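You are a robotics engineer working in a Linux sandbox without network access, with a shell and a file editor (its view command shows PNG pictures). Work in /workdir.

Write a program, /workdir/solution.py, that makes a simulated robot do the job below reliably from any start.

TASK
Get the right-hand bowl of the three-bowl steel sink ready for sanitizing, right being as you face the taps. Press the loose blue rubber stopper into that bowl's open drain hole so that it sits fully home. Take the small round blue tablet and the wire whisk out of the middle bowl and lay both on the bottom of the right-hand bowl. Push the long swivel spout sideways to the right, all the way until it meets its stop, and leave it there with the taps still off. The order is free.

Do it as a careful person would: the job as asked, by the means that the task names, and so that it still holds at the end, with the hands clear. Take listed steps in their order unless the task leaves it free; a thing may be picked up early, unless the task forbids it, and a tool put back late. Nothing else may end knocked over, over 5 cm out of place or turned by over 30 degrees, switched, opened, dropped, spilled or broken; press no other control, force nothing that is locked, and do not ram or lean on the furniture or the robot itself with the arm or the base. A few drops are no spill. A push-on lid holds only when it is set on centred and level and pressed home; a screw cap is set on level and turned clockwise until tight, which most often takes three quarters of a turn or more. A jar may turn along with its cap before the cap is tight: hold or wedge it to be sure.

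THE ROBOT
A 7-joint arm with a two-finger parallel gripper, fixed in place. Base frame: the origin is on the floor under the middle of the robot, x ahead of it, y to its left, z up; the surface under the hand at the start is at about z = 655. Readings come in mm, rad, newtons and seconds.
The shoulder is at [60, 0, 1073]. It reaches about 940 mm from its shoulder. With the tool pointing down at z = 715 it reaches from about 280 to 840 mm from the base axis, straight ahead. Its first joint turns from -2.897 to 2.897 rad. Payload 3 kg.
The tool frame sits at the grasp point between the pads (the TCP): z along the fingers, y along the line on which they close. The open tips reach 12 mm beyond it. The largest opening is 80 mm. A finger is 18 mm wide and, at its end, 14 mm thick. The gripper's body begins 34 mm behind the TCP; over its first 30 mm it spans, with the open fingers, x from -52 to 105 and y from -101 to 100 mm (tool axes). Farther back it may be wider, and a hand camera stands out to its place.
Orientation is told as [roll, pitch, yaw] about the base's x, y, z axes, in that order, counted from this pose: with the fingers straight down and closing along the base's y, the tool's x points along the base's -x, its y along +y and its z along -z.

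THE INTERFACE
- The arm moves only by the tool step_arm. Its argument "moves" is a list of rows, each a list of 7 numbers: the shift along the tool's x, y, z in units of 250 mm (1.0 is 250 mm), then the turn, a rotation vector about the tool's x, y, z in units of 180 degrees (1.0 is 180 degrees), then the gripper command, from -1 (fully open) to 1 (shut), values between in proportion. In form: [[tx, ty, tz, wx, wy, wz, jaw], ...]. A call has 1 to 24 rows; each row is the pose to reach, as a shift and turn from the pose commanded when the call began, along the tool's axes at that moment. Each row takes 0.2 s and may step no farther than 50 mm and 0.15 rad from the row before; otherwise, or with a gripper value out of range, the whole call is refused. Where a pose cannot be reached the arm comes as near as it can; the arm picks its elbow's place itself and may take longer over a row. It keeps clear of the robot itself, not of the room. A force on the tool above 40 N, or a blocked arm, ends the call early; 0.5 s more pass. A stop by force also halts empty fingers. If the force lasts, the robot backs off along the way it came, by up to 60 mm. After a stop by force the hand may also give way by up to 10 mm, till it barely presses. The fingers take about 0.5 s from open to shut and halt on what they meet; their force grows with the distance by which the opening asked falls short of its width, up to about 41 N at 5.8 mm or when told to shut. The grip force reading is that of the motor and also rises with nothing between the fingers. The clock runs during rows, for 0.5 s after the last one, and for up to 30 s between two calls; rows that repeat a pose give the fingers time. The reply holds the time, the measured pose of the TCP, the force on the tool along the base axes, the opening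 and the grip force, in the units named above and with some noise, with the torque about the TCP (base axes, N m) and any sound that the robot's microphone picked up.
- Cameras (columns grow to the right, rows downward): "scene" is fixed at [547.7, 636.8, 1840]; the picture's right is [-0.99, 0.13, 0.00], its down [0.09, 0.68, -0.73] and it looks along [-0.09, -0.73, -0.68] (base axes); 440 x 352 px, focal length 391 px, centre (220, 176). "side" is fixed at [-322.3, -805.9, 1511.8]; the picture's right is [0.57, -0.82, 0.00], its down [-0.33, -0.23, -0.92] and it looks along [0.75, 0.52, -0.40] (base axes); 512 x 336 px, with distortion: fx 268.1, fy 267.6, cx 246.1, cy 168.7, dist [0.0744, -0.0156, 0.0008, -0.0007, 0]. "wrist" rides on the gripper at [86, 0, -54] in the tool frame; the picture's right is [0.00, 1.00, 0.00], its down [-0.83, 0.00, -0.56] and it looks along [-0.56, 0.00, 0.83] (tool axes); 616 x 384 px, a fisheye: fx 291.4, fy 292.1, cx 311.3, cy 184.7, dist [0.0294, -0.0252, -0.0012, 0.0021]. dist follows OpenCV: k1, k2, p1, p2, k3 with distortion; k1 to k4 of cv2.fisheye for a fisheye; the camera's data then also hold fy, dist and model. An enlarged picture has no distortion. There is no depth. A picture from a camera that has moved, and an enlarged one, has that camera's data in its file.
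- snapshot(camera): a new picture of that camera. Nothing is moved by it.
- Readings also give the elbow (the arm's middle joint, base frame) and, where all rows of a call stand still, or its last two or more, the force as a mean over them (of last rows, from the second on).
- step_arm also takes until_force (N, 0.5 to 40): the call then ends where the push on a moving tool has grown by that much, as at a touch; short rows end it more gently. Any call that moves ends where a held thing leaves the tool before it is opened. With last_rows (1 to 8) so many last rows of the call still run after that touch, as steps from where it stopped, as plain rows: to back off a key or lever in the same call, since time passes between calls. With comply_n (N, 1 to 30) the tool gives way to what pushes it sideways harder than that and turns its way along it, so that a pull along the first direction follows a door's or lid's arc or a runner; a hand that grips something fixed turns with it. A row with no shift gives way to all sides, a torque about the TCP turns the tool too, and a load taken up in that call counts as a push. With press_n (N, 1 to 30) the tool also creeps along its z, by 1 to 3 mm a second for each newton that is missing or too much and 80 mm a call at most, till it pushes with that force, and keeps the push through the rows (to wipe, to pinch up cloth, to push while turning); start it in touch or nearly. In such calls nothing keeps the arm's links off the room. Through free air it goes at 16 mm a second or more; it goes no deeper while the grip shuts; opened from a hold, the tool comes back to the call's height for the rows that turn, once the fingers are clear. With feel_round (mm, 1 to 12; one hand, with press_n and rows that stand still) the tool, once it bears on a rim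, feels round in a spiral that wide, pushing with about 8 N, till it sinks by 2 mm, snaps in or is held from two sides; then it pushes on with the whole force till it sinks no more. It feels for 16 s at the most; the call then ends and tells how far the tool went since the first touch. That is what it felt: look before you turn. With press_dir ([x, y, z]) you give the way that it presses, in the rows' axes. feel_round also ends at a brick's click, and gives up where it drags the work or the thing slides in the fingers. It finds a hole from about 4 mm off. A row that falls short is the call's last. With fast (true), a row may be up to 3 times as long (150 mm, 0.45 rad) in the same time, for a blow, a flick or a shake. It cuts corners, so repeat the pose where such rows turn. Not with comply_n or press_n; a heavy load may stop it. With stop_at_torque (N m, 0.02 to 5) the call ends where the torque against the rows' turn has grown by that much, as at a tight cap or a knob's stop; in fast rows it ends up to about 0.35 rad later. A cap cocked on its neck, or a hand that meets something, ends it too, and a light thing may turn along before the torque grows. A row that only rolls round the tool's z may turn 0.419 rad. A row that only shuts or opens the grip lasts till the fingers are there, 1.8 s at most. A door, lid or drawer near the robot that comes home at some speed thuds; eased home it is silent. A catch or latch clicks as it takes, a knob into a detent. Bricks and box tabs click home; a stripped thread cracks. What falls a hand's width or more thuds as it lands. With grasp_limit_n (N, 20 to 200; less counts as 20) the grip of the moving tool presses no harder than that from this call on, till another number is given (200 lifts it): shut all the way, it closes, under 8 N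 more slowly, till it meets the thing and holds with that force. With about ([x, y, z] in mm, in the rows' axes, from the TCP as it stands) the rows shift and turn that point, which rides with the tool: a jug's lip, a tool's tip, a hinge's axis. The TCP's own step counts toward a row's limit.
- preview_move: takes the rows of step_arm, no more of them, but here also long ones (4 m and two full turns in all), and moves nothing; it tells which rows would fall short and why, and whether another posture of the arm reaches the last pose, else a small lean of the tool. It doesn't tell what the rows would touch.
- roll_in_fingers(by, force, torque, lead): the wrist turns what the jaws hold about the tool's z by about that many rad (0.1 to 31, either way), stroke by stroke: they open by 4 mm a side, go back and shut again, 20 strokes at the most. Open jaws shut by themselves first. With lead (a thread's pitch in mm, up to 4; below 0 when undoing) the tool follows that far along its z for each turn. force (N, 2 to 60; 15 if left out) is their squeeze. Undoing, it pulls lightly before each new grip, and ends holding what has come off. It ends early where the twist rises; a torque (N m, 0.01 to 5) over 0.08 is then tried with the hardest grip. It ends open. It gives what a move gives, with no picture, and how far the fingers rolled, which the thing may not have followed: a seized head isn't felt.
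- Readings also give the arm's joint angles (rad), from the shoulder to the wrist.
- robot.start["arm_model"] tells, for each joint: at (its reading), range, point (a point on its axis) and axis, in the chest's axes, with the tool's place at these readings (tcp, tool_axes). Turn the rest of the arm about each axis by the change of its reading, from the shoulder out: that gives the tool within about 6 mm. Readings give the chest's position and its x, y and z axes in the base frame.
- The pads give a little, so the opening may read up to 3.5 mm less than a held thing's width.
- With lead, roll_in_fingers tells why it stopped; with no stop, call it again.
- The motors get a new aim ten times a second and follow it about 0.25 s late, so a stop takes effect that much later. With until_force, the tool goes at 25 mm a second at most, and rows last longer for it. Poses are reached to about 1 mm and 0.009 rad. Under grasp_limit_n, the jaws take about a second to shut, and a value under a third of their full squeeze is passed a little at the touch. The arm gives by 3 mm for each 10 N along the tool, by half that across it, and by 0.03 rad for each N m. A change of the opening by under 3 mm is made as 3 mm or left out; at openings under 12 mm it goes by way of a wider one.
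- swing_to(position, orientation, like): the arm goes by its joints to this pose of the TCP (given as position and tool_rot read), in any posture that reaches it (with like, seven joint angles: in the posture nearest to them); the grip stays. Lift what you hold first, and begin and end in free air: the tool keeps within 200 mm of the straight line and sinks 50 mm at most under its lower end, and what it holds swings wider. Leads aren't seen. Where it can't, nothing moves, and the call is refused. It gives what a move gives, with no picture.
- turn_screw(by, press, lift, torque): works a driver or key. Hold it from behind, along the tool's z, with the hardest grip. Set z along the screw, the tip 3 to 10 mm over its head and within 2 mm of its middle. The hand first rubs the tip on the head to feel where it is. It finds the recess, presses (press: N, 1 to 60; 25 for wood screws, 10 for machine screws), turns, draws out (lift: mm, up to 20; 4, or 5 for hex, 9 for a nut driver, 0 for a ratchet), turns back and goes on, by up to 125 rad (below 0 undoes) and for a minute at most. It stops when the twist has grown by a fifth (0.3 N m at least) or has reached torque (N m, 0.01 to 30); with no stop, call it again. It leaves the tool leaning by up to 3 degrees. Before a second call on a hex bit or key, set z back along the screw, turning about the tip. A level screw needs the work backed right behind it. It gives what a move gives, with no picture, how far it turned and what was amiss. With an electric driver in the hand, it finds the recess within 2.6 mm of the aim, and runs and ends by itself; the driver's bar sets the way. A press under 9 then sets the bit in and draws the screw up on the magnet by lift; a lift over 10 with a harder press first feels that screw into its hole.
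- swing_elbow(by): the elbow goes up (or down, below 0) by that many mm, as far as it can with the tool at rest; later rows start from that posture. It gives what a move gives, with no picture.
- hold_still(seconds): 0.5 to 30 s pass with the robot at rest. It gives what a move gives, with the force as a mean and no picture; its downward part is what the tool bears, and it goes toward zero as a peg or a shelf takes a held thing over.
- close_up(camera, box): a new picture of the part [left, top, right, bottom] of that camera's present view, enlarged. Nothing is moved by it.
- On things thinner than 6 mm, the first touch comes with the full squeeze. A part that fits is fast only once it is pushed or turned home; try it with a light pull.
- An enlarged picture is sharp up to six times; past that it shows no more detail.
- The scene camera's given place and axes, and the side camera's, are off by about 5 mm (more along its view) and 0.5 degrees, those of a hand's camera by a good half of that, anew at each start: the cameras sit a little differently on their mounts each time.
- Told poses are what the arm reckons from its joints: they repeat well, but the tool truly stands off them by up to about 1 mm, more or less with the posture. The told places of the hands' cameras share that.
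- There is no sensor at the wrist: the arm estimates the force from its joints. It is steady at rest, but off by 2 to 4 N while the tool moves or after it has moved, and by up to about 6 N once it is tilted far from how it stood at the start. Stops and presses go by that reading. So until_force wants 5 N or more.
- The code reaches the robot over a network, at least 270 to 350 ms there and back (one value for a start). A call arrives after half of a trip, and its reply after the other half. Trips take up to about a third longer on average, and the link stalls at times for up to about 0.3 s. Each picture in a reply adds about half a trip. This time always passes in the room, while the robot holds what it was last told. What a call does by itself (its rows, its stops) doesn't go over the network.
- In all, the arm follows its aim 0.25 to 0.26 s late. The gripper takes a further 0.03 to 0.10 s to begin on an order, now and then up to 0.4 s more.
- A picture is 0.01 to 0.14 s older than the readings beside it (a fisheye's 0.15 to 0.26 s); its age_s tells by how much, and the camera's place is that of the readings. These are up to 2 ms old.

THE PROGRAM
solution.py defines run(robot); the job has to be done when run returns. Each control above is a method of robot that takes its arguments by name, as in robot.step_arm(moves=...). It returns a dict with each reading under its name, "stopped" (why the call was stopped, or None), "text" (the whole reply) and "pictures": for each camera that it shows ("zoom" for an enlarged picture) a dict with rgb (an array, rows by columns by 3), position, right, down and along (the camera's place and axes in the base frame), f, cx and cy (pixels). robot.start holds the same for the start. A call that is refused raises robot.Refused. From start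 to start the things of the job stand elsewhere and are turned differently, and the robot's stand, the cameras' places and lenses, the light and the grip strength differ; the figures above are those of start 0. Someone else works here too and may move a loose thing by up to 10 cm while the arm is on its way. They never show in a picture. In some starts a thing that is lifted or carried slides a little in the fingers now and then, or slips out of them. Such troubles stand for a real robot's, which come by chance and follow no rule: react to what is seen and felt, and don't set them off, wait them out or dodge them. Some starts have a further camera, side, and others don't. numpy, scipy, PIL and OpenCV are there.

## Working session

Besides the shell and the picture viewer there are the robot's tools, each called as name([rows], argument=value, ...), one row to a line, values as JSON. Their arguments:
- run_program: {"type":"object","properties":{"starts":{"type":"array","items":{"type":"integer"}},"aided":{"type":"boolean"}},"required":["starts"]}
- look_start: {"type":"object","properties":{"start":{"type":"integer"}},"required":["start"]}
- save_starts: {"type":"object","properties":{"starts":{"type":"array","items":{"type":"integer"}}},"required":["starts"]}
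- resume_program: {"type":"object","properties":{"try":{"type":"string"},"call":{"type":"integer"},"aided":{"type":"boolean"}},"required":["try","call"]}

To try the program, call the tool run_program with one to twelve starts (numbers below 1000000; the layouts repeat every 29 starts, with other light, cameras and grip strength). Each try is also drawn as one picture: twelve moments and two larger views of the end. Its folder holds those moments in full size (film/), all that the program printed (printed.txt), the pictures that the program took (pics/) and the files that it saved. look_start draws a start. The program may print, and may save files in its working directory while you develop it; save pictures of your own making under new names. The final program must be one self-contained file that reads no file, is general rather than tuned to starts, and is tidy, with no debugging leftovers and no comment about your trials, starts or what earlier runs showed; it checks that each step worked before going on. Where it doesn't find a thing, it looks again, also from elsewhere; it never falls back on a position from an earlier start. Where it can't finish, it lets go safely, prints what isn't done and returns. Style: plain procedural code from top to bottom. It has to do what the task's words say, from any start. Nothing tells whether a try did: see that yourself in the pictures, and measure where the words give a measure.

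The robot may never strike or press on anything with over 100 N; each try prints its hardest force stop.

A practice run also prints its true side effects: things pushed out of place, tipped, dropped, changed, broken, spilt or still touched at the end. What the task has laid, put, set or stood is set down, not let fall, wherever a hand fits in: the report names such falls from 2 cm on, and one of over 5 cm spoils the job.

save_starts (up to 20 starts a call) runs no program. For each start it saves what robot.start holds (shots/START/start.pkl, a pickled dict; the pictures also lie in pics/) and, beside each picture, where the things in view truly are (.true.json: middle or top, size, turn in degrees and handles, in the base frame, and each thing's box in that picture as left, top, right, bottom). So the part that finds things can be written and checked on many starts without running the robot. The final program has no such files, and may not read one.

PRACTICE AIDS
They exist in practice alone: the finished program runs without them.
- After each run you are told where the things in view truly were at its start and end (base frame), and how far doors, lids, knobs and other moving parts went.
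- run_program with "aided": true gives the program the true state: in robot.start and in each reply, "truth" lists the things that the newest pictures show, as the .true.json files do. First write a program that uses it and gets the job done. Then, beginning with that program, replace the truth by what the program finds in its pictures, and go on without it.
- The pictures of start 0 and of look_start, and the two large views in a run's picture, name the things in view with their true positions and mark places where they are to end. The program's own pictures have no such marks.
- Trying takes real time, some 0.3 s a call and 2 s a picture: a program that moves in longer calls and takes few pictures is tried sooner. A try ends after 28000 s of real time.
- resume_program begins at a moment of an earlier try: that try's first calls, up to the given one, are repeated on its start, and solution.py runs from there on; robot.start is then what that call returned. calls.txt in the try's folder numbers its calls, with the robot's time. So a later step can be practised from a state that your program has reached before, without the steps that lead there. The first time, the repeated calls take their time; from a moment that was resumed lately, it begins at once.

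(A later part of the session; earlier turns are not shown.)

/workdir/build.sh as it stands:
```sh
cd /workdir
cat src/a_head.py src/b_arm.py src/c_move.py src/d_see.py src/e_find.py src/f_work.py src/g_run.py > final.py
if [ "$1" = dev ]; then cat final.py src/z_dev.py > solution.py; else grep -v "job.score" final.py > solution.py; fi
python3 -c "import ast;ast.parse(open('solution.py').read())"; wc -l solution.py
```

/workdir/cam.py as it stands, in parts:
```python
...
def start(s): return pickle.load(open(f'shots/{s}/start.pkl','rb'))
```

run_program(starts=[229,230,246], aided=true)

```text
start 229: the program ran to its end; ended at 363 s after 140 calls; force stops 0; side effects: none; picture: runs/053_start229/film.png
truly, at the start (base frame, mm): sink stopper middle [684.0, 224.0, 681.0], turned -135.0 degrees; sanitize sink drain top [790.0, 208.0, 639.0], turned -45.0 degrees; sanitizer tablet middle [381.0, 485.0, 660.0], turned 79.0 degrees; sanitize sink top [790.0, 208.0, 655.0], turned -45.0 degrees; whisk middle [466.0, 643.0, 682.0], turned -45.0 degrees; sink spout middle [467.0, 696.0, 1142.0], turned to -45.0 degrees (shut -52.0, open 52.0)
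truly, at the end (base frame, mm): sink stopper middle [791.0, 207.0, 665.0], turned -163.0 degrees; sanitize sink drain top [790.0, 208.0, 639.0], turned -45.0 degrees; sanitizer tablet middle [777.0, 99.0, 660.0], turned 160.0 degrees; sanitize sink top [790.0, 208.0, 655.0], turned -45.0 degrees; whisk middle [711.0, 174.0, 682.0], turned 105.0 degrees; sink spout middle [652.0, 521.0, 1142.0], turned to 52.0 degrees (shut -52.0, open 52.0)
truly, parts that move: sink spout turns from -52 (shut) to 52 (open) degrees: -45 at the start, -45 to 52 on the way, 52 at the end; cold tap turns from 0 (shut) to 90 (open) degrees: 0 at the start, 0 to 0 on the way, 0 at the end; hot tap turns from 0 (shut) to 90 (open) degrees: 0 at the start, 0 to 0 on the way, 0 at the end; presoak button slides from 0 (shut) to 4 (open) mm: -0 at the start, -0 to -0 on the way, -0 at the end; pot soap knob turns from 0 (shut) to 90 (open) degrees: 0 at the start, 0 to 0 on the way, 0 at the end
Setback: the fingers missed the plug (opening 0 mm)
All done.

start 230: the program ran to its end; ended at 695 s after 256 calls; force stops 0; side effects: none; picture: runs/053_start230/film.png
truly, at the start (base frame, mm): sink stopper middle [649.0, 460.0, 681.0], turned -98.0 degrees; sanitize sink drain top [790.0, 350.0, 639.0], turned -45.0 degrees; sanitizer tablet middle [486.0, 572.0, 660.0], turned 133.0 degrees; sanitize sink top [790.0, 350.0, 655.0], turned -45.0 degrees; whisk middle [466.0, 784.0, 682.0], turned -45.0 degrees; sink spout middle [467.0, 837.0, 1142.0], turned to -45.0 degrees (shut -52.0, open 52.0)
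truly, at the end (base frame, mm): sink stopper middle [792.0, 348.0, 665.0], turned -157.0 degrees; sanitize sink drain top [790.0, 350.0, 639.0], turned -45.0 degrees; sanitizer tablet middle [720.0, 286.0, 660.0], turned -170.0 degrees; sanitize sink top [790.0, 350.0, 655.0], turned -45.0 degrees; whisk middle [722.0, 249.0, 670.0], turned 163.0 degrees; sink spout middle [652.0, 662.0, 1142.0], turned to 52.0 degrees (shut -52.0, open 52.0)
truly, parts that move: sink spout turns from -52 (shut) to 52 (open) degrees: -45 at the start, -45 to 52 on the way, 52 at the end; cold tap turns from 0 (shut) to 90 (open) degrees: 0 at the start, 0 to 0 on the way, 0 at the end; hot tap turns from 0 (shut) to 90 (open) degrees: 0 at the start, 0 to 0 on the way, 0 at the end; presoak button slides from 0 (shut) to 4 (open) mm: -0 at the start, -0 to -0 on the way, -0 at the end; pot soap knob turns from 0 (shut) to 90 (open) degrees: 0 at the start, 0 to 0 on the way, 0 at the end
All done.

start 246: the program ran to its end; ended at 437 s after 158 calls; force stops 0; side effects: none; picture: runs/053_start246/film.png
truly, at the start (base frame, mm): sink stopper middle [389.0, -679.0, 681.0], turned -116.0 degrees; sanitize sink drain top [506.0, -512.0, 639.0], turned -90.0 degrees; sanitizer tablet middle [346.0, -91.0, 660.0], turned -21.0 degrees; sanitize sink top [506.0, -512.0, 655.0], turned -90.0 degrees; whisk middle [552.0, 78.0, 682.0], turned 172.0 degrees; sink spout middle [622.0, 62.0, 1142.0], turned to -45.0 degrees (shut -52.0, open 52.0)
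truly, at the end (base frame, mm): sink stopper middle [504.0, -513.0, 665.0], turned -26.0 degrees; sanitize sink drain top [506.0, -512.0, 639.0], turned -90.0 degrees; sanitizer tablet middle [408.0, -565.0, 660.0], turned -95.0 degrees; sanitize sink top [506.0, -512.0, 655.0], turned -90.0 degrees; whisk middle [594.0, -488.0, 682.0], turned 114.0 degrees; sink spout middle [629.0, -193.0, 1142.0], turned to 52.0 degrees (shut -52.0, open 52.0); cold tap middle [738.0, -183.0, 1057.0], turned to 0.0 degrees (shut 0.0, open 90.0); hot tap middle [738.0, 58.0, 1057.0], turned to 0.0 degrees (shut 0.0, open 90.0)
truly, parts that move: sink spout turns from -52 (shut) to 52 (open) degrees: -45 at the start, -45 to 52 on the way, 52 at the end; cold tap turns from 0 (shut) to 90 (open) degrees: 0 at the start, 0 to 0 on the way, 0 at the end; hot tap turns from 0 (shut) to 90 (open) degrees: 0 at the start, 0 to 0 on the way, 0 at the end; presoak button slides from 0 (shut) to 4 (open) mm: -0 at the start, -0 to -0 on the way, -0 at the end
All done.
```

```bash
cd /workdir && grep -v "^    way\|^    fit" runs/053_start229/log.txt | cut -c1-230 | head -50; echo; for s in 230 246; do echo "== $s"; awk '{d=$2-p; p=$2; printf "%s:%s:%.1f ", $1, substr($4,1,2), d}' runs/052_start$s/calls.txt; echo; done
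cat > solution.py <<'E'
def run(robot):
    print([l[:200] for l in robot.start["text"].split("\n") if l.split(":")[0] in ("time","position","ft_force","opening","stopped","stops so far") or "stop" in l])
E
```

```text
  locate_sink [] -> True t 0.0 [-374.3  352.6 1497.8] 79.9
    spout 45.5 [0.66 0.49] [46.9]
  locate_spout [] -> True t 7.5 [ -81.8  433.3 1373.8] 79.9
      swing [ 1.07  0.03 -0.32  1.65 -0.06  1.13 -1.52] [0.766, 0.024, -0.009, 1.656, -0.073, 1.127, -1.515]
  measure_sink [] -> True t 41.7 [ -0.3  -0.6 772.8] 79.9
    find plug 0.91 seen (array([-63.,  86.]), 0) true (array([-63.,  87.]), 681, 0) ('err', array([ 0.2, -1.7]), 0.0)
    find plug 0.9 seen (array([-64.,  86.]), 0) true (array([-63.,  87.]), 681, 0) ('err', array([-0.7, -1.4]), 0.0)
  take FAILED Setback('the fingers missed the plug (opening 0 mm)') [-64.1  85.4 703.8] t 69.6
  place_plug FAILED Setback('the fingers missed the plug (opening 0 mm)') [-64.1  85.4 703.8] t 69.6
Setback: the fingers missed the plug (opening 0 mm)
  back_out [] ->  t 76.5 [-64.5  84.9 999.7] 55.9
    find plug 0.88 seen (array([  5., 123.]), 0) true (array([  4., 124.]), 681, 0) ('err', array([ 0.9, -1.1]), 0.0)
    find plug 0.66 seen (array([  4., 124.]), 0) true (array([  4., 124.]), 681, 0) ('err', array([-0.2, -0.1]), 0.0)
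  take ['plug'] ->  t 104.6 [  3.4 122.2 704.9] 19.2
  place_plug [] ->  t 120.8 [ -0.5  -2.2 688.8] 56.2
    find plug 0.89 seen (array([-0., -3.]), 0) true (array([ 1., -0.]), 665, 0) ('err', array([-0.6, -2.7]), 0.0)
  press_plug [] -> True t 145.0 [ -0.1  -0.  699.7] 0.0
    find whisk [0.26 1.   0.61] seen (array([ 74., 537.]), 271) true (array([ 77., 538.]), 682, 0) ('err', array([-2.9, -1.5]), 1.0)
    find tablet 0.99 seen (array([-95., 485.]), 0) true (array([-94., 486.]), 660, 0) ('err', array([-0.3, -0.8]), 0.0)
    find tablet 0.94 seen (array([-96., 485.]), 0) true (array([-94., 486.]), 660, 0) ('err', array([-1.4, -1.1]), 0.0)
  take ['tablet'] ->  t 179.7 [-96.1 485.1 668.5] 21.5
  carry_over ['tablet'] ->  t 203.7 [-87.1 -67.3 668.5] 37.4
    find plug 0.89 seen (array([ 0., -3.]), 0) true (array([ 1., -0.]), 665, 0) ('err', array([-0.4, -2.8]), 0.0)
    find tablet 0.99 seen (array([-86., -68.]), 0) true (array([-85., -67.]), 660, 0) ('err', array([-0.2, -0.7]), 0.0)
    find whisk [0.26 1.   0.61] seen (array([ 74., 537.]), 271) true (array([ 77., 538.]), 682, 0) ('err', array([-3.3, -1.5]), 0.7)
    find whisk [0.38 0.63 0.61] seen (array([ 75., 539.]), 271) true (array([ 77., 538.]), 682, 0) ('err', array([-1.9,  1.2]), 0.7)
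  take ['whisk'] ->  t 240.3 [ 75.  585.4 674.9] 19.2
  carry_over ['whisk'] ->  t 277.6 [-101.5  -10.9  675.1] 44.4
    find plug 0.89 seen (array([ 0., -2.]), 0) true (array([ 1., -0.]), 665, 0) ('err', array([-0.3, -1.9]), 0.0)
    find whisk [0.27 1.   0.65] seen (array([-79.,  32.]), 61) true (array([-79.,  33.]), 682, 0) ('err', array([ 0.8, -0.8]), 0.5)
    find tablet 0.99 seen (array([-86., -67.]), 0) true (array([-85., -67.]), 660, 0) ('err', array([-0.5, -0.4]), 0.0)
    spout 46.5 [0.67 0.44] [46.9]
  locate_spout [] -> True t 294.0 [ -75.1  451.9 1373. ] 79.9
    push (array([  0.26,  -0.42, 265.84,   0.03]), 19.937873907868912)
      ! step_arm 332.3 stopped in row 12: the force on the tool changed by as much as was asked; the commanded po [636.2, 419.4, 1181.8] [-5.6, -3.3, -1.0] 0.0 []
      ! step_arm 335.0 stopped in row 9: the force on the tool changed by as much as was asked; the commanded pos [637.5, 419.5, 1182.3] [-10.9, -6.3, -1.8] 0.0 []
  push_spout [] ->  t 337.4 [  31.7  268.4 1244.8] 0.0
    spout -49.8 [0.75 0.36] [-50.1]
  locate_spout [] -> True t 342.2 [ -86.3  447.5 1385.3] 79.5
    find plug 0.89 seen (array([ 0., -3.]), 0) true (array([ 1., -0.]), 665, 0) ('err', array([-0.4, -2.6]), 0.0)
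    find whisk [0.26 1.   0.64] seen (array([-79.,  31.]), 61) true (array([-79.,  33.]), 682, 0) ('err', array([ 0.8, -1.4]), 0.5)
    find tablet 0.99 seen (array([-86., -68.]), 0) true (array([-85., -67.]), 660, 0) ('err', array([-0.1, -0.6]), 0.0)
    spout -50.0 [0.75 0.38] [-50.1]
  locate_spout [] -> True t 362.1 [ -77.7  444.3 1376.2] 79.5
All done.

== 230
1:sw:6.0 2:sw:1.8 3:st:1.4 4:cl:0.3 5:sn:0.6 6:sw:3.9 7:sw:3.4 8:st:1.5 9:cl:0.3 10:cl:0.6 11:sw:4.5 12:st:2.8 13:cl:0.4 14:st:2.4 15:st:2.5 16:sw:4.5 17:sw:3.2 18:st:2.8 19:cl:0.3 20:st:2.5 21:st:2.4 22:sw:3.3 23:st:1.4 24:cl:0.3 25:sw:5.7 26:st:3.2 27:cl:0.4 28:st:3.4 29:st:3.2 30:st:2.4 31:st:2.0 32:st:7.2 33:st:2.5 34:st:3.0 35:st:3.9 36:st:1.6 37:st:2.2 38:st:3.3 39:sw:2.8 40:st:1.6 41:cl:0.3 42:sw:5.7 43:st:2.8 44:st:1.9 45:st:3.0 46:st:2.4 47:st:2.2 48:st:3.0 49:sw:2.6 50:sw:2.2 51:st:1.8 52:cl:0.3 53:sw:4.3 54:st:3.0 55:cl:0.4 56:st:2.6 57:st:3.2 58:st:2.6 59:st:2.0 60:st:3.8 61:st:3.4 62:sw:2.4 63:st:3.2 64:st:2.6 65:st:2.7 66:st:2.4 67:st:1.6 68:st:2.3 69:st:3.4 70:sw:3.8 71:st:1.7 72:cl:0.2 73:sw:3.6 74:sw:2.0 75:st:1.4 76:cl:0.3 77:sw:8.6 78:st:3.0 79:cl:0.4 80:st:3.0 81:st:3.4 82:st:2.4 83:st:2.6 84:st:1.0 85:st:5.6 86:st:3.7 87:st:2.1 88:st:2.9 89:sw:2.9 90:st:1.4 91:cl:0.3 92:sw:7.0 93:st:3.1 94:cl:0.3 95:st:3.2 96:st:3.2 97:st:2.4 98:st:2.6 99:st:6.0 100:st:1.2 101:st:1.6 102:st:2.1 103:st:3.7 104:sw:3.6 105:st:1.4 106:cl:0.4 107:sw:7.0 108:st:3.1 109:cl:0.3 110:st:3.0 111:st:3.3 112:st:2.6 113:st:2.5 114:st:6.3 115:st:5.7 116:st:5.6 117:st:5.6 118:st:5.7 119:st:2.4 120:st:1.6 121:st:2.1 122:st:3.2 123:sw:2.4 124:st:1.4 125:cl:0.4 126:sw:4.2 127:st:3.0 128:cl:0.3 129:st:3.1 130:st:3.2 131:st:2.4 132:st:1.7 133:st:3.7 134:st:3.9 135:sw:3.3 136:sw:3.2 137:sw:3.2 138:st:3.2 139:st:2.7 140:st:2.6 141:st:2.0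 142:st:1.6 143:st:2.2 144:st:3.3 145:sw:2.3 146:st:1.6 147:cl:0.3 148:sw:5.0 149:sw:3.4 150:st:1.4 151:sn:0.3 152:st:3.4 153:sw:2.3 154:st:4.2 155:st:5.6 156:st:4.6 157:st:2.2 158:sw:3.0 159:st:1.4 160:sn:0.3 161:sw:2.4 162:st:1.4 163:sn:0.3 164:st:3.0 165:sw:1.9 166:st:3.4 167:st:5.7 168:st:5.6 169:st:2.0 170:st:5.6 171:st:3.2 172:st:2.7 173:st:2.4 174:sw:2.8 175:st:1.8 176:sn:0.3 177:sw:4.8 178:sw:2.3 179:st:1.5 180:cl:0.3 181:sw:5.5 182:sw:1.5 183:sw:1.5 184:st:2.2 185:sn:0.3 
== 246
1:sw:5.7 2:st:1.5 3:cl:0.3 4:sn:0.7 5:sw:2.9 6:sw:2.4 7:st:1.5 8:cl:0.3 9:cl:0.7 10:sw:4.8 11:sw:2.9 12:sw:3.0 13:st:2.9 14:cl:0.4 15:st:2.5 16:st:2.5 17:sw:4.5 18:sw:3.2 19:st:2.9 20:cl:0.4 21:st:2.4 22:st:2.5 23:sw:2.7 24:st:1.4 25:cl:0.4 26:sw:5.4 27:sw:1.9 28:st:3.5 29:cl:0.4 30:st:3.2 31:st:3.2 32:st:2.5 33:st:1.7 34:st:7.2 35:st:4.6 36:st:2.9 37:st:3.9 38:st:2.2 39:st:2.2 40:st:3.4 41:sw:3.1 42:st:1.6 43:cl:0.4 44:sw:5.1 45:st:2.9 46:st:1.6 47:st:3.3 48:st:2.0 49:st:2.2 50:st:3.1 51:sw:2.1 52:sw:1.7 53:st:1.9 54:cl:0.3 55:sw:5.7 56:sw:3.0 57:st:3.1 58:cl:0.3 59:st:2.6 60:st:3.3 61:st:3.0 62:st:1.1 63:st:2.0 64:st:3.7 65:st:3.3 66:sw:2.2 67:sw:2.2 68:st:3.2 69:st:2.7 70:st:2.6 71:st:2.5 72:st:1.3 73:st:2.4 74:st:1.6 75:st:1.7 76:st:2.2 77:st:3.2 78:sw:2.7 79:st:1.6 80:cl:0.4 81:sw:3.9 82:sw:2.4 83:st:1.4 84:cl:0.4 85:sw:7.9 86:sw:2.1 87:sw:2.2 88:st:3.8 89:st:2.2 90:st:3.3 91:st:2.4 92:st:5.7 93:st:5.4 94:st:1.1 95:st:2.2 96:st:3.8 97:sw:2.0 98:sw:1.7 99:st:1.9 100:cl:0.3 101:sw:5.6 102:sw:2.9 103:st:4.5 104:cl:0.3 105:st:3.1 106:st:3.2 107:st:2.5 108:st:1.7 109:st:3.9 110:st:3.6 111:sw:4.2 112:sw:2.7 113:sw:3.8 114:st:3.0 115:st:2.7 116:st:2.6 117:st:2.7 118:st:1.6 119:st:2.2 120:st:3.3 121:sw:2.8 122:st:1.6 123:cl:0.4 124:sw:3.9 125:sw:2.6 126:st:1.5 127:sn:0.3 128:st:3.1 129:sw:2.3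 130:st:3.5 131:st:5.6 132:st:5.7 133:st:5.6 134:st:2.3 135:st:5.6 136:st:2.5 137:st:2.2 138:st:2.4 139:sw:3.3 140:sw:2.6 141:st:1.9 142:sn:0.3 143:sw:2.3 144:sw:2.5 145:st:2.2 146:cl:0.4 147:sw:3.6 148:sw:2.5 149:st:2.2 150:sn:0.4 
```

View /workdir/runs/053_start230/film.png

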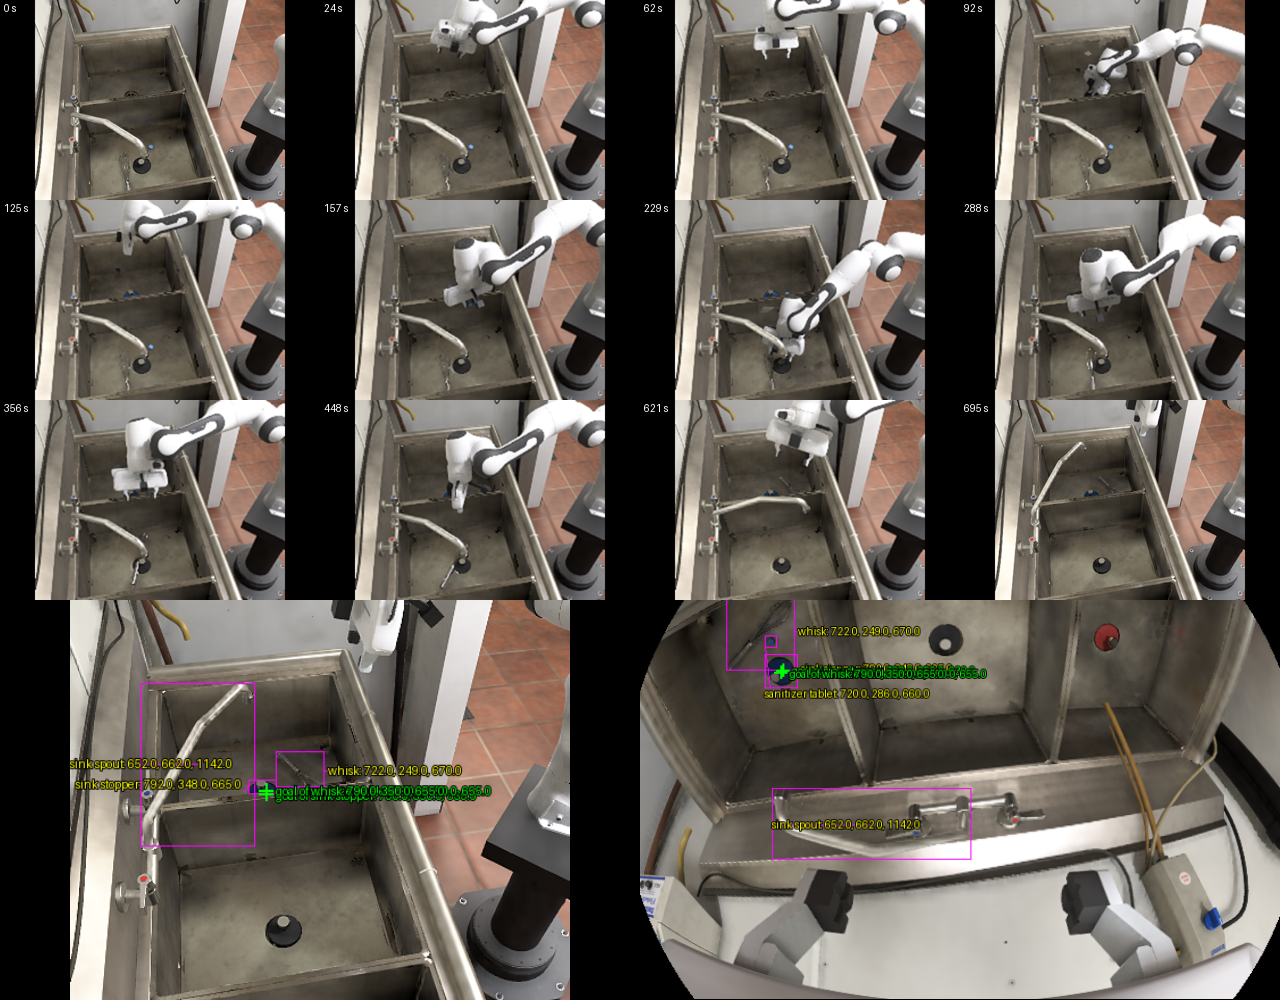

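resume_program(try="052_start229", call=45)

```text
start 229: the program ran to its end; ended at 108 s after 0 calls; force stops 1, the hardest at 40 N; side effects: sanitize stopper is still touched; picture: runs/054_start229/film.png
truly, at the start (base frame, mm): sink stopper middle [684.0, 224.0, 681.0], turned -135.0 degrees; sanitize sink drain top [790.0, 208.0, 639.0], turned -45.0 degrees; sanitizer tablet middle [381.0, 485.0, 660.0], turned 79.0 degrees; sanitize sink top [790.0, 208.0, 655.0], turned -45.0 degrees; whisk middle [466.0, 643.0, 682.0], turned -45.0 degrees; sink spout middle [467.0, 696.0, 1142.0], turned to -45.0 degrees (shut -52.0, open 52.0)
truly, at the end (base frame, mm): sink stopper middle [791.0, 208.0, 665.0], turned -167.0 degrees; sanitize sink drain top [790.0, 208.0, 639.0], turned -45.0 degrees; sanitizer tablet middle [381.0, 485.0, 660.0], turned 79.0 degrees; sanitize sink top [790.0, 208.0, 655.0], turned -45.0 degrees; whisk middle [466.0, 643.0, 682.0], turned -45.0 degrees; sink spout middle [467.0, 696.0, 1142.0], turned to -45.0 degrees (shut -52.0, open 52.0)
truly, parts that move: sink spout turns from -52 (shut) to 52 (open) degrees: -45 at the start, -45 to -45 on the way, -45 at the end; cold tap turns from 0 (shut) to 90 (open) degrees: 0 at the start, 0 to 0 on the way, 0 at the end; hot tap turns from 0 (shut) to 90 (open) degrees: 0 at the start, 0 to 0 on the way, 0 at the end
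['time: 107.5', 'position: [790.2, 206.9, 703.4]', 'ft_force: [-0.2, -0.2, -0.6]', 'opening: 0.0', 'stops so far: 1, the hardest at 40 N', 'stopped in row 1: the force on the tool passed its limit at 40 N (the readings are from after the stop); the commanded pose is now the measured one']
```

resume_program(try="052_start230", call=84)

```text
start 230: the program ran to its end; ended at 213 s after 0 calls; force stops 1, the hardest at 40 N; side effects: whisk is still touched; picture: runs/055_start230/film.png
truly, at the start (base frame, mm): sink stopper middle [649.0, 460.0, 681.0], turned -98.0 degrees; sanitize sink drain top [790.0, 350.0, 639.0], turned -45.0 degrees; sanitizer tablet middle [486.0, 572.0, 660.0], turned 133.0 degrees; sanitize sink top [790.0, 350.0, 655.0], turned -45.0 degrees; whisk middle [466.0, 784.0, 682.0], turned -45.0 degrees; sink spout middle [467.0, 837.0, 1142.0], turned to -45.0 degrees (shut -52.0, open 52.0)
truly, at the end (base frame, mm): sink stopper middle [792.0, 348.0, 665.0], turned -163.0 degrees; sanitize sink drain top [790.0, 350.0, 639.0], turned -45.0 degrees; sanitize sink top [790.0, 350.0, 655.0], turned -45.0 degrees; whisk middle [466.0, 784.0, 681.0], turned -45.0 degrees; sink spout middle [467.0, 837.0, 1142.0], turned to -45.0 degrees (shut -52.0, open 52.0); sink stopper middle [464.0, 676.0, 665.0], turned -25.0 degrees; hot tap middle [551.0, 917.0, 1057.0], turned to 0.0 degrees (shut 0.0, open 90.0); cold tap middle [722.0, 746.0, 1057.0], turned to 0.0 degrees (shut 0.0, open 90.0)
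truly, parts that move: sink spout turns from -52 (shut) to 52 (open) degrees: -45 at the start, -45 to -45 on the way, -45 at the end; cold tap turns from 0 (shut) to 90 (open) degrees: 0 at the start, 0 to 0 on the way, 0 at the end; hot tap turns from 0 (shut) to 90 (open) degrees: 0 at the start, 0 to 0 on the way, 0 at the end
['time: 213.0', 'position: [488.6, 718.0, 722.3]', 'ft_force: [0.4, 1.8, 4.7]', 'opening: 79.6', 'stops so far: 1, the hardest at 40 N']
```

resume_program(try="052_start246", call=62)

```text
start 246: the program ran to its end; ended at 157 s after 0 calls; force stops 1, the hardest at 40 N; side effects: none; picture: runs/056_start246/film.png
truly, at the start (base frame, mm): sink stopper middle [389.0, -679.0, 681.0], turned -116.0 degrees; sanitize sink drain top [506.0, -512.0, 639.0], turned -90.0 degrees; sanitizer tablet middle [346.0, -91.0, 660.0], turned -21.0 degrees; sanitize sink top [506.0, -512.0, 655.0], turned -90.0 degrees; whisk middle [552.0, 78.0, 682.0], turned 172.0 degrees; sink spout middle [622.0, 62.0, 1142.0], turned to -45.0 degrees (shut -52.0, open 52.0)
truly, at the end (base frame, mm): sink stopper middle [505.0, -514.0, 665.0], turned -26.0 degrees; sanitize sink drain top [506.0, -512.0, 639.0], turned -90.0 degrees; sanitizer tablet middle [346.0, -91.0, 660.0], turned -21.0 degrees; sanitize sink top [506.0, -512.0, 655.0], turned -90.0 degrees; whisk middle [552.0, 78.0, 682.0], turned 172.0 degrees; sink spout middle [622.0, 62.0, 1142.0], turned to -45.0 degrees (shut -52.0, open 52.0); sink stopper middle [506.0, -50.0, 665.0], turned -70.0 degrees
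truly, parts that move: sink spout turns from -52 (shut) to 52 (open) degrees: -45 at the start, -45 to -45 on the way, -45 at the end; cold tap turns from 0 (shut) to 90 (open) degrees: 0 at the start, 0 to 0 on the way, 0 at the end; hot tap turns from 0 (shut) to 90 (open) degrees: 0 at the start, 0 to 0 on the way, 0 at the end; presoak button slides from 0 (shut) to 4 (open) mm: -0 at the start, -0 to -0 on the way, -0 at the end
['time: 157.0', 'position: [344.7, -91.7, 670.8]', 'ft_force: [-2.4, -1.1, 0.8]', 'opening: 38.1', 'stops so far: 1, the hardest at 40 N']
```

```bash
cd /workdir && cat solution.py | head -3
```

```text
def run(robot):
    print([l[:200] for l in robot.start["text"].split("\n") if l.split(":")[0] in ("time","position","ft_force","opening","stopped","stops so far") or "stop" in l])
```

resume_program(try="052_start230", call=47)

```text
start 230: the program ran to its end; ended at 120 s after 0 calls; force stops 1, the hardest at 40 N; side effects: none; picture: runs/057_start230/film.png
truly, at the start (base frame, mm): sink stopper middle [649.0, 460.0, 681.0], turned -98.0 degrees; sanitize sink drain top [790.0, 350.0, 639.0], turned -45.0 degrees; sanitizer tablet middle [486.0, 572.0, 660.0], turned 133.0 degrees; sanitize sink top [790.0, 350.0, 655.0], turned -45.0 degrees; whisk middle [466.0, 784.0, 682.0], turned -45.0 degrees; sink spout middle [467.0, 837.0, 1142.0], turned to -45.0 degrees (shut -52.0, open 52.0)
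truly, at the end (base frame, mm): sink stopper middle [792.0, 348.0, 665.0], turned -163.0 degrees; sanitize sink drain top [790.0, 350.0, 639.0], turned -45.0 degrees; sanitizer tablet middle [486.0, 572.0, 660.0], turned 133.0 degrees; sanitize sink top [790.0, 350.0, 655.0], turned -45.0 degrees; whisk middle [466.0, 784.0, 682.0], turned -45.0 degrees; sink spout middle [467.0, 837.0, 1142.0], turned to -45.0 degrees (shut -52.0, open 52.0)
truly, parts that move: sink spout turns from -52 (shut) to 52 (open) degrees: -45 at the start, -45 to -45 on the way, -45 at the end; cold tap turns from 0 (shut) to 90 (open) degrees: 0 at the start, 0 to 0 on the way, 0 at the end; hot tap turns from 0 (shut) to 90 (open) degrees: 0 at the start, 0 to 0 on the way, 0 at the end
['time: 119.8', 'position: [794.8, 352.0, 772.7]', 'ft_force: [-0.8, 1.7, 0.8]', 'opening: 0.0', 'stops so far: 1, the hardest at 40 N']
```

resume_program(try="052_start246", call=49)

```text
start 246: the program ran to its end; ended at 126 s after 0 calls; force stops 0; side effects: none; picture: runs/058_start246/film.png
truly, at the start (base frame, mm): sink stopper middle [389.0, -679.0, 681.0], turned -116.0 degrees; sanitize sink drain top [506.0, -512.0, 639.0], turned -90.0 degrees; sanitizer tablet middle [346.0, -91.0, 660.0], turned -21.0 degrees; sanitize sink top [506.0, -512.0, 655.0], turned -90.0 degrees; whisk middle [552.0, 78.0, 682.0], turned 172.0 degrees; sink spout middle [622.0, 62.0, 1142.0], turned to -45.0 degrees (shut -52.0, open 52.0)
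truly, at the end (base frame, mm): sink stopper middle [505.0, -514.0, 665.0], turned -26.0 degrees; sanitize sink drain top [506.0, -512.0, 639.0], turned -90.0 degrees; sanitizer tablet middle [346.0, -91.0, 660.0], turned -21.0 degrees; sanitize sink top [506.0, -512.0, 655.0], turned -90.0 degrees; whisk middle [552.0, 78.0, 682.0], turned 172.0 degrees; sink spout middle [622.0, 62.0, 1142.0], turned to -45.0 degrees (shut -52.0, open 52.0)
truly, parts that move: sink spout turns from -52 (shut) to 52 (open) degrees: -45 at the start, -45 to -45 on the way, -45 at the end; cold tap turns from 0 (shut) to 90 (open) degrees: 0 at the start, 0 to 0 on the way, 0 at the end; hot tap turns from 0 (shut) to 90 (open) degrees: 0 at the start, 0 to 0 on the way, 0 at the end; presoak button slides from 0 (shut) to 4 (open) mm: -0 at the start, -0 to -0 on the way, -0 at the end
['time: 125.8', 'position: [505.7, -513.1, 767.4]', 'ft_force: [-2.0, -1.8, -0.6]', 'opening: 0.0']
```

```bash
cd /workdir && cp solution.py probe_stop.py && sh build.sh && diff solution.py solution_v28.py && echo restored
```

```text
1401 solution.py
restored
```

```bash
cd /workdir && cp probe_stop.py solution.py
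```

```text
(no output)
```

resume_program(try="052_start246", call=61)

```text
start 246: the program ran to its end; ended at 156 s after 0 calls; force stops 1, the hardest at 40 N; side effects: none; picture: runs/059_start246/film.png
truly, at the start (base frame, mm): sink stopper middle [389.0, -679.0, 681.0], turned -116.0 degrees; sanitize sink drain top [506.0, -512.0, 639.0], turned -90.0 degrees; sanitizer tablet middle [346.0, -91.0, 660.0], turned -21.0 degrees; sanitize sink top [506.0, -512.0, 655.0], turned -90.0 degrees; whisk middle [552.0, 78.0, 682.0], turned 172.0 degrees; sink spout middle [622.0, 62.0, 1142.0], turned to -45.0 degrees (shut -52.0, open 52.0)
truly, at the end (base frame, mm): sink stopper middle [505.0, -514.0, 665.0], turned -26.0 degrees; sanitizer tablet middle [346.0, -91.0, 660.0], turned -21.0 degrees; sanitize sink top [506.0, -512.0, 655.0], turned -90.0 degrees; whisk middle [552.0, 78.0, 682.0], turned 172.0 degrees; sink spout middle [622.0, 62.0, 1142.0], turned to -45.0 degrees (shut -52.0, open 52.0); sink stopper middle [506.0, -50.0, 665.0], turned -70.0 degrees
truly, parts that move: sink spout turns from -52 (shut) to 52 (open) degrees: -45 at the start, -45 to -45 on the way, -45 at the end; presoak button slides from 0 (shut) to 4 (open) mm: -0 at the start, -0 to -0 on the way, -0 at the end; cold tap turns from 0 (shut) to 90 (open) degrees: 0 at the start, 0 to 0 on the way, 0 at the end; hot tap turns from 0 (shut) to 90 (open) degrees: 0 at the start, 0 to 0 on the way, 0 at the end
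['time: 155.9', 'position: [344.7, -91.7, 669.7]', 'ft_force: [-3.5, 0.0, 9.5]', 'opening: 38.1', 'stops so far: 1, the hardest at 40 N', 'stopped in row 9: the force on the tool passed its limit at 40 N (the readings are from after the stop); the commanded pose is now the measured one']
```

```bash
cd /workdir && sh build.sh && diff solution.py solution_v28.py && cmp solution.py runs/052_start250/solution.py && echo restored
```

```text
1401 solution.py
restored
```

run_program(starts=[280,252,253,254,255])

```text
start 280: the program ran to its end; ended at 364 s after 138 calls; force stops 0; side effects: none; picture: runs/060_start280/film.png
truly, at the start (base frame, mm): sink stopper middle [311.0, -416.0, 681.0], turned 147.0 degrees; sanitize sink drain top [506.0, -512.0, 639.0], turned -90.0 degrees; sanitizer tablet middle [417.0, -204.0, 660.0], turned 57.0 degrees; sanitize sink top [506.0, -512.0, 655.0], turned -90.0 degrees; whisk middle [584.0, 25.0, 682.0], turned -90.0 degrees; sink spout middle [622.0, 62.0, 1142.0], turned to -45.0 degrees (shut -52.0, open 52.0)
truly, at the end (base frame, mm): sink stopper middle [505.0, -512.0, 665.0], turned 115.0 degrees; sanitize sink drain top [506.0, -512.0, 639.0], turned -90.0 degrees; sanitizer tablet middle [601.0, -456.0, 660.0], turned -132.0 degrees; sanitize sink top [506.0, -512.0, 655.0], turned -90.0 degrees; whisk middle [425.0, -465.0, 682.0], turned 57.0 degrees; sink spout middle [629.0, -193.0, 1142.0], turned to 52.0 degrees (shut -52.0, open 52.0); hot tap middle [738.0, 58.0, 1057.0], turned to 0.0 degrees (shut 0.0, open 90.0); cold tap middle [738.0, -183.0, 1057.0], turned to 0.0 degrees (shut 0.0, open 90.0)
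truly, parts that move: sink spout turns from -52 (shut) to 52 (open) degrees: -45 at the start, -45 to 52 on the way, 52 at the end; cold tap turns from 0 (shut) to 90 (open) degrees: 0 at the start, 0 to 0 on the way, 0 at the end; hot tap turns from 0 (shut) to 90 (open) degrees: 0 at the start, 0 to 0 on the way, 0 at the end; presoak button slides from 0 (shut) to 4 (open) mm: -0 at the start, -0 to -0 on the way, -0 at the end; pot soap knob turns from 0 (shut) to 90 (open) degrees: 0 at the start, 0 to 0 on the way, 0 at the end
Setback: the plug does not show from close by
All done.

start 252: the program ran to its end; ended at 371 s after 141 calls; force stops 0; side effects: none; picture: runs/060_start252/film.png
truly, at the start (base frame, mm): sink stopper middle [738.0, 340.0, 681.0], turned 29.0 degrees; sanitize sink drain top [720.0, 137.0, 639.0], turned -45.0 degrees; sanitizer tablet middle [461.0, 294.0, 660.0], turned 127.0 degrees; sanitize sink top [720.0, 137.0, 655.0], turned -45.0 degrees; whisk middle [307.0, 551.0, 682.0], turned -137.0 degrees; sink spout middle [396.0, 625.0, 1142.0], turned to -45.0 degrees (shut -52.0, open 52.0)
truly, at the end (base frame, mm): sink stopper middle [721.0, 138.0, 665.0], turned 29.0 degrees; sanitize sink drain top [720.0, 137.0, 639.0], turned -45.0 degrees; sanitizer tablet middle [634.0, 71.0, 660.0], turned 2.0 degrees; sanitize sink top [720.0, 137.0, 655.0], turned -45.0 degrees; whisk middle [806.0, 150.0, 682.0], turned -81.0 degrees; sink spout middle [581.0, 450.0, 1142.0], turned to 52.0 degrees (shut -52.0, open 52.0)
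truly, parts that move: sink spout turns from -52 (shut) to 52 (open) degrees: -45 at the start, -45 to 52 on the way, 52 at the end; hot tap turns from 0 (shut) to 90 (open) degrees: 0 at the start, 0 to 0 on the way, 0 at the end; cold tap turns from 0 (shut) to 90 (open) degrees: 0 at the start, 0 to 0 on the way, 0 at the end; presoak button slides from 0 (shut) to 4 (open) mm: -0 at the start, -0 to -0 on the way, -0 at the end; pot soap knob turns from 0 (shut) to 90 (open) degrees: 0 at the start, 0 to 0 on the way, 0 at the end
All done.

start 253: the program ran to its end; ended at 339 s after 128 calls; force stops 0; side effects: none; picture: runs/060_start253/film.png
truly, at the start (base frame, mm): sink stopper middle [761.0, -38.0, 681.0], turned -178.0 degrees; sanitize sink drain top [791.0, 67.0, 639.0], turned -45.0 degrees; sanitizer tablet middle [609.0, 266.0, 660.0], turned 154.0 degrees; sanitize sink top [791.0, 67.0, 655.0], turned -45.0 degrees; whisk middle [607.0, 451.0, 682.0], turned 122.0 degrees; sink spout middle [467.0, 554.0, 1142.0], turned to -45.0 degrees (shut -52.0, open 52.0)
truly, at the end (base frame, mm): sink stopper middle [791.0, 68.0, 665.0], turned -178.0 degrees; sanitize sink drain top [791.0, 67.0, 639.0], turned -45.0 degrees; sanitizer tablet middle [708.0, 143.0, 660.0], turned -60.0 degrees; sanitize sink top [791.0, 67.0, 655.0], turned -45.0 degrees; whisk middle [740.0, -24.0, 682.0], turned 159.0 degrees; sink spout middle [652.0, 379.0, 1142.0], turned to 52.0 degrees (shut -52.0, open 52.0); hot tap middle [551.0, 634.0, 1057.0], turned to 0.0 degrees (shut 0.0, open 90.0); cold tap middle [722.0, 463.0, 1057.0], turned to 0.0 degrees (shut 0.0, open 90.0)
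truly, parts that move: sink spout turns from -52 (shut) to 52 (open) degrees: -45 at the start, -45 to 52 on the way, 52 at the end; cold tap turns from 0 (shut) to 90 (open) degrees: 0 at the start, 0 to 0 on the way, 0 at the end; hot tap turns from 0 (shut) to 90 (open) degrees: 0 at the start, 0 to 0 on the way, 0 at the end; presoak button slides from 0 (shut) to 4 (open) mm: -0 at the start, -0 to -0 on the way, -0 at the end; pot soap knob turns from 0 (shut) to 90 (open) degrees: 0 at the start, 0 to 0 on the way, 0 at the end
All done.

start 254: the program ran to its end; ended at 363 s after 139 calls; force stops 0; side effects: none; picture: runs/060_start254/film.png
truly, at the start (base frame, mm): sink stopper middle [618.0, -558.0, 681.0], turned 166.0 degrees; sanitize sink drain top [556.0, -462.0, 639.0], turned -90.0 degrees; sanitizer tablet middle [367.0, -35.0, 660.0], turned -43.0 degrees; sanitize sink top [556.0, -462.0, 655.0], turned -90.0 degrees; whisk middle [550.0, 146.0, 682.0], turned -19.0 degrees; sink spout middle [672.0, 112.0, 1142.0], turned to -45.0 degrees (shut -52.0, open 52.0)
truly, at the end (base frame, mm): sink stopper middle [557.0, -465.0, 665.0], turned 166.0 degrees; sanitize sink drain top [556.0, -462.0, 639.0], turned -90.0 degrees; sanitizer tablet middle [618.0, -376.0, 660.0], turned -95.0 degrees; sanitize sink top [556.0, -462.0, 655.0], turned -90.0 degrees; whisk middle [481.0, -531.0, 681.0], turned -40.0 degrees; sink spout middle [679.0, -143.0, 1142.0], turned to 52.0 degrees (shut -52.0, open 52.0); hot tap middle [788.0, 108.0, 1057.0], turned to 0.0 degrees (shut 0.0, open 90.0)
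truly, parts that move: sink spout turns from -52 (shut) to 52 (open) degrees: -45 at the start, -45 to 52 on the way, 52 at the end; cold tap turns from 0 (shut) to 90 (open) degrees: 0 at the start, 0 to 0 on the way, 0 at the end; hot tap turns from 0 (shut) to 90 (open) degrees: 0 at the start, 0 to 0 on the way, 0 at the end; presoak button slides from 0 (shut) to 4 (open) mm: -0 at the start, -0 to -0 on the way, -0 at the end; pot soap knob turns from 0 (shut) to 90 (open) degrees: 0 at the start, 0 to 0 on the way, 0 at the end
Setback: met something on the way down
All done.

start 255: the program ran to its end; ended at 411 s after 164 calls; force stops 0; side effects: none; picture: runs/060_start255/film.png
truly, at the start (base frame, mm): sink stopper middle [614.0, -545.0, 681.0], turned -78.0 degrees; sanitize sink drain top [556.0, -462.0, 639.0], turned -90.0 degrees; sanitizer tablet middle [426.0, 60.0, 660.0], turned 106.0 degrees; sanitize sink top [556.0, -462.0, 655.0], turned -90.0 degrees; whisk middle [610.0, 139.0, 682.0], turned -170.0 degrees; sink spout middle [672.0, 112.0, 1142.0], turned to -45.0 degrees (shut -52.0, open 52.0)
truly, at the end (base frame, mm): sink stopper middle [557.0, -461.0, 665.0], turned -81.0 degrees; sanitize sink drain top [556.0, -462.0, 639.0], turned -90.0 degrees; sanitizer tablet middle [666.0, -478.0, 660.0], turned -40.0 degrees; sanitize sink top [556.0, -462.0, 655.0], turned -90.0 degrees; whisk middle [464.0, -468.0, 680.0], turned 83.0 degrees; sink spout middle [679.0, -143.0, 1142.0], turned to 52.0 degrees (shut -52.0, open 52.0); hot tap middle [788.0, 108.0, 1057.0], turned to 0.0 degrees (shut 0.0, open 90.0)
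truly, parts that move: sink spout turns from -52 (shut) to 52 (open) degrees: -45 at the start, -45 to 52 on the way, 52 at the end; cold tap turns from 0 (shut) to 90 (open) degrees: 0 at the start, 0 to 0 on the way, 0 at the end; hot tap turns from 0 (shut) to 90 (open) degrees: 0 at the start, 0 to 0 on the way, 0 at the end; presoak button slides from 0 (shut) to 4 (open) mm: -0 at the start, -0 to -0 on the way, -0 at the end; pot soap knob turns from 0 (shut) to 90 (open) degrees: 0 at the start, 0 to 0 on the way, 0 at the end
Setback: stopped on the way up (stopped in row 4: the held thing left the tool; the commanded pose is now the measured one)
All done.
```

View /workdir/runs/060_start255/film.png

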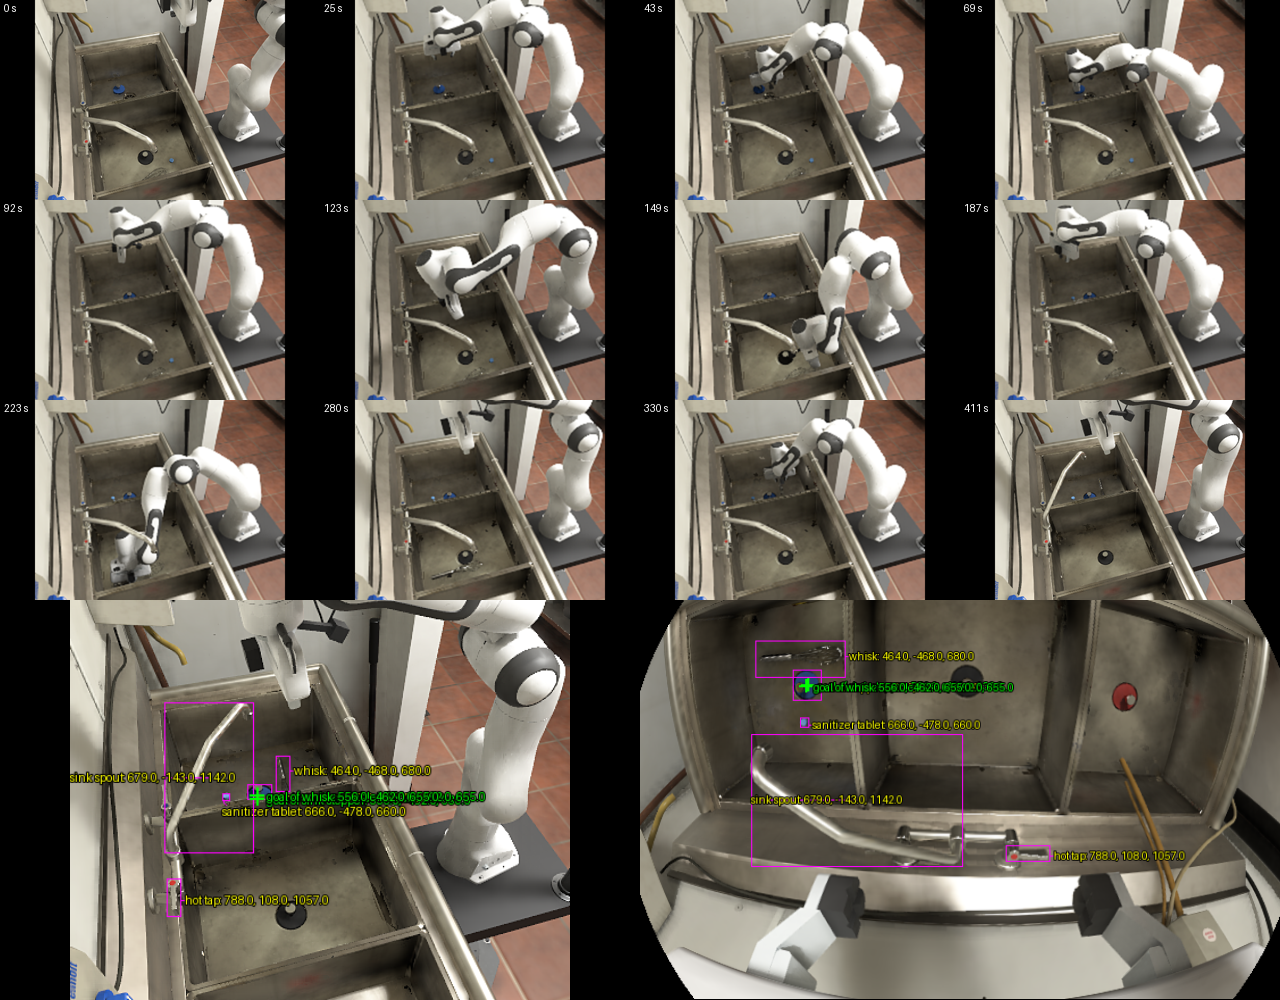

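```bash
cd /workdir && cmp solution.py runs/060_start255/solution.py && cmp solution.py runs/050_start203/solution.py && echo "same file in all three runs"; grep -n -i -E "open\(|pickle|truth|job\.score|start [0-9]|trial|debug" solution.py; for d in runs/050_start* runs/052_start* runs/060_start*; do grep -H -v "^All done" $d/printed.txt; done | cut -c1-170; ls -d runs/050_start* runs/052_start* runs/060_start* | wc -l
```

```text
same file in all three runs
runs/050_start206/printed.txt:Setback: stopped on the way up (stopped in row 2: the force on the tool passed its limit at 40 N (the readings are from after the stop); the
runs/050_start208/printed.txt:Setback: the fingers missed the plug (opening 0 mm)
runs/050_start212/printed.txt:Setback: the plug does not show from close by
runs/050_start213/printed.txt:Setback: met something on the way down
runs/050_start213/printed.txt:Setback: stopped on the way up (stopped in row 5: the held thing left the tool; the commanded pose is now the measured one)
runs/052_start249/printed.txt:Setback: the plug has moved
runs/060_start254/printed.txt:Setback: met something on the way down
runs/060_start255/printed.txt:Setback: stopped on the way up (stopped in row 4: the held thing left the tool; the commanded pose is now the measured one)
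runs/060_start280/printed.txt:Setback: the plug does not show from close by
29
```

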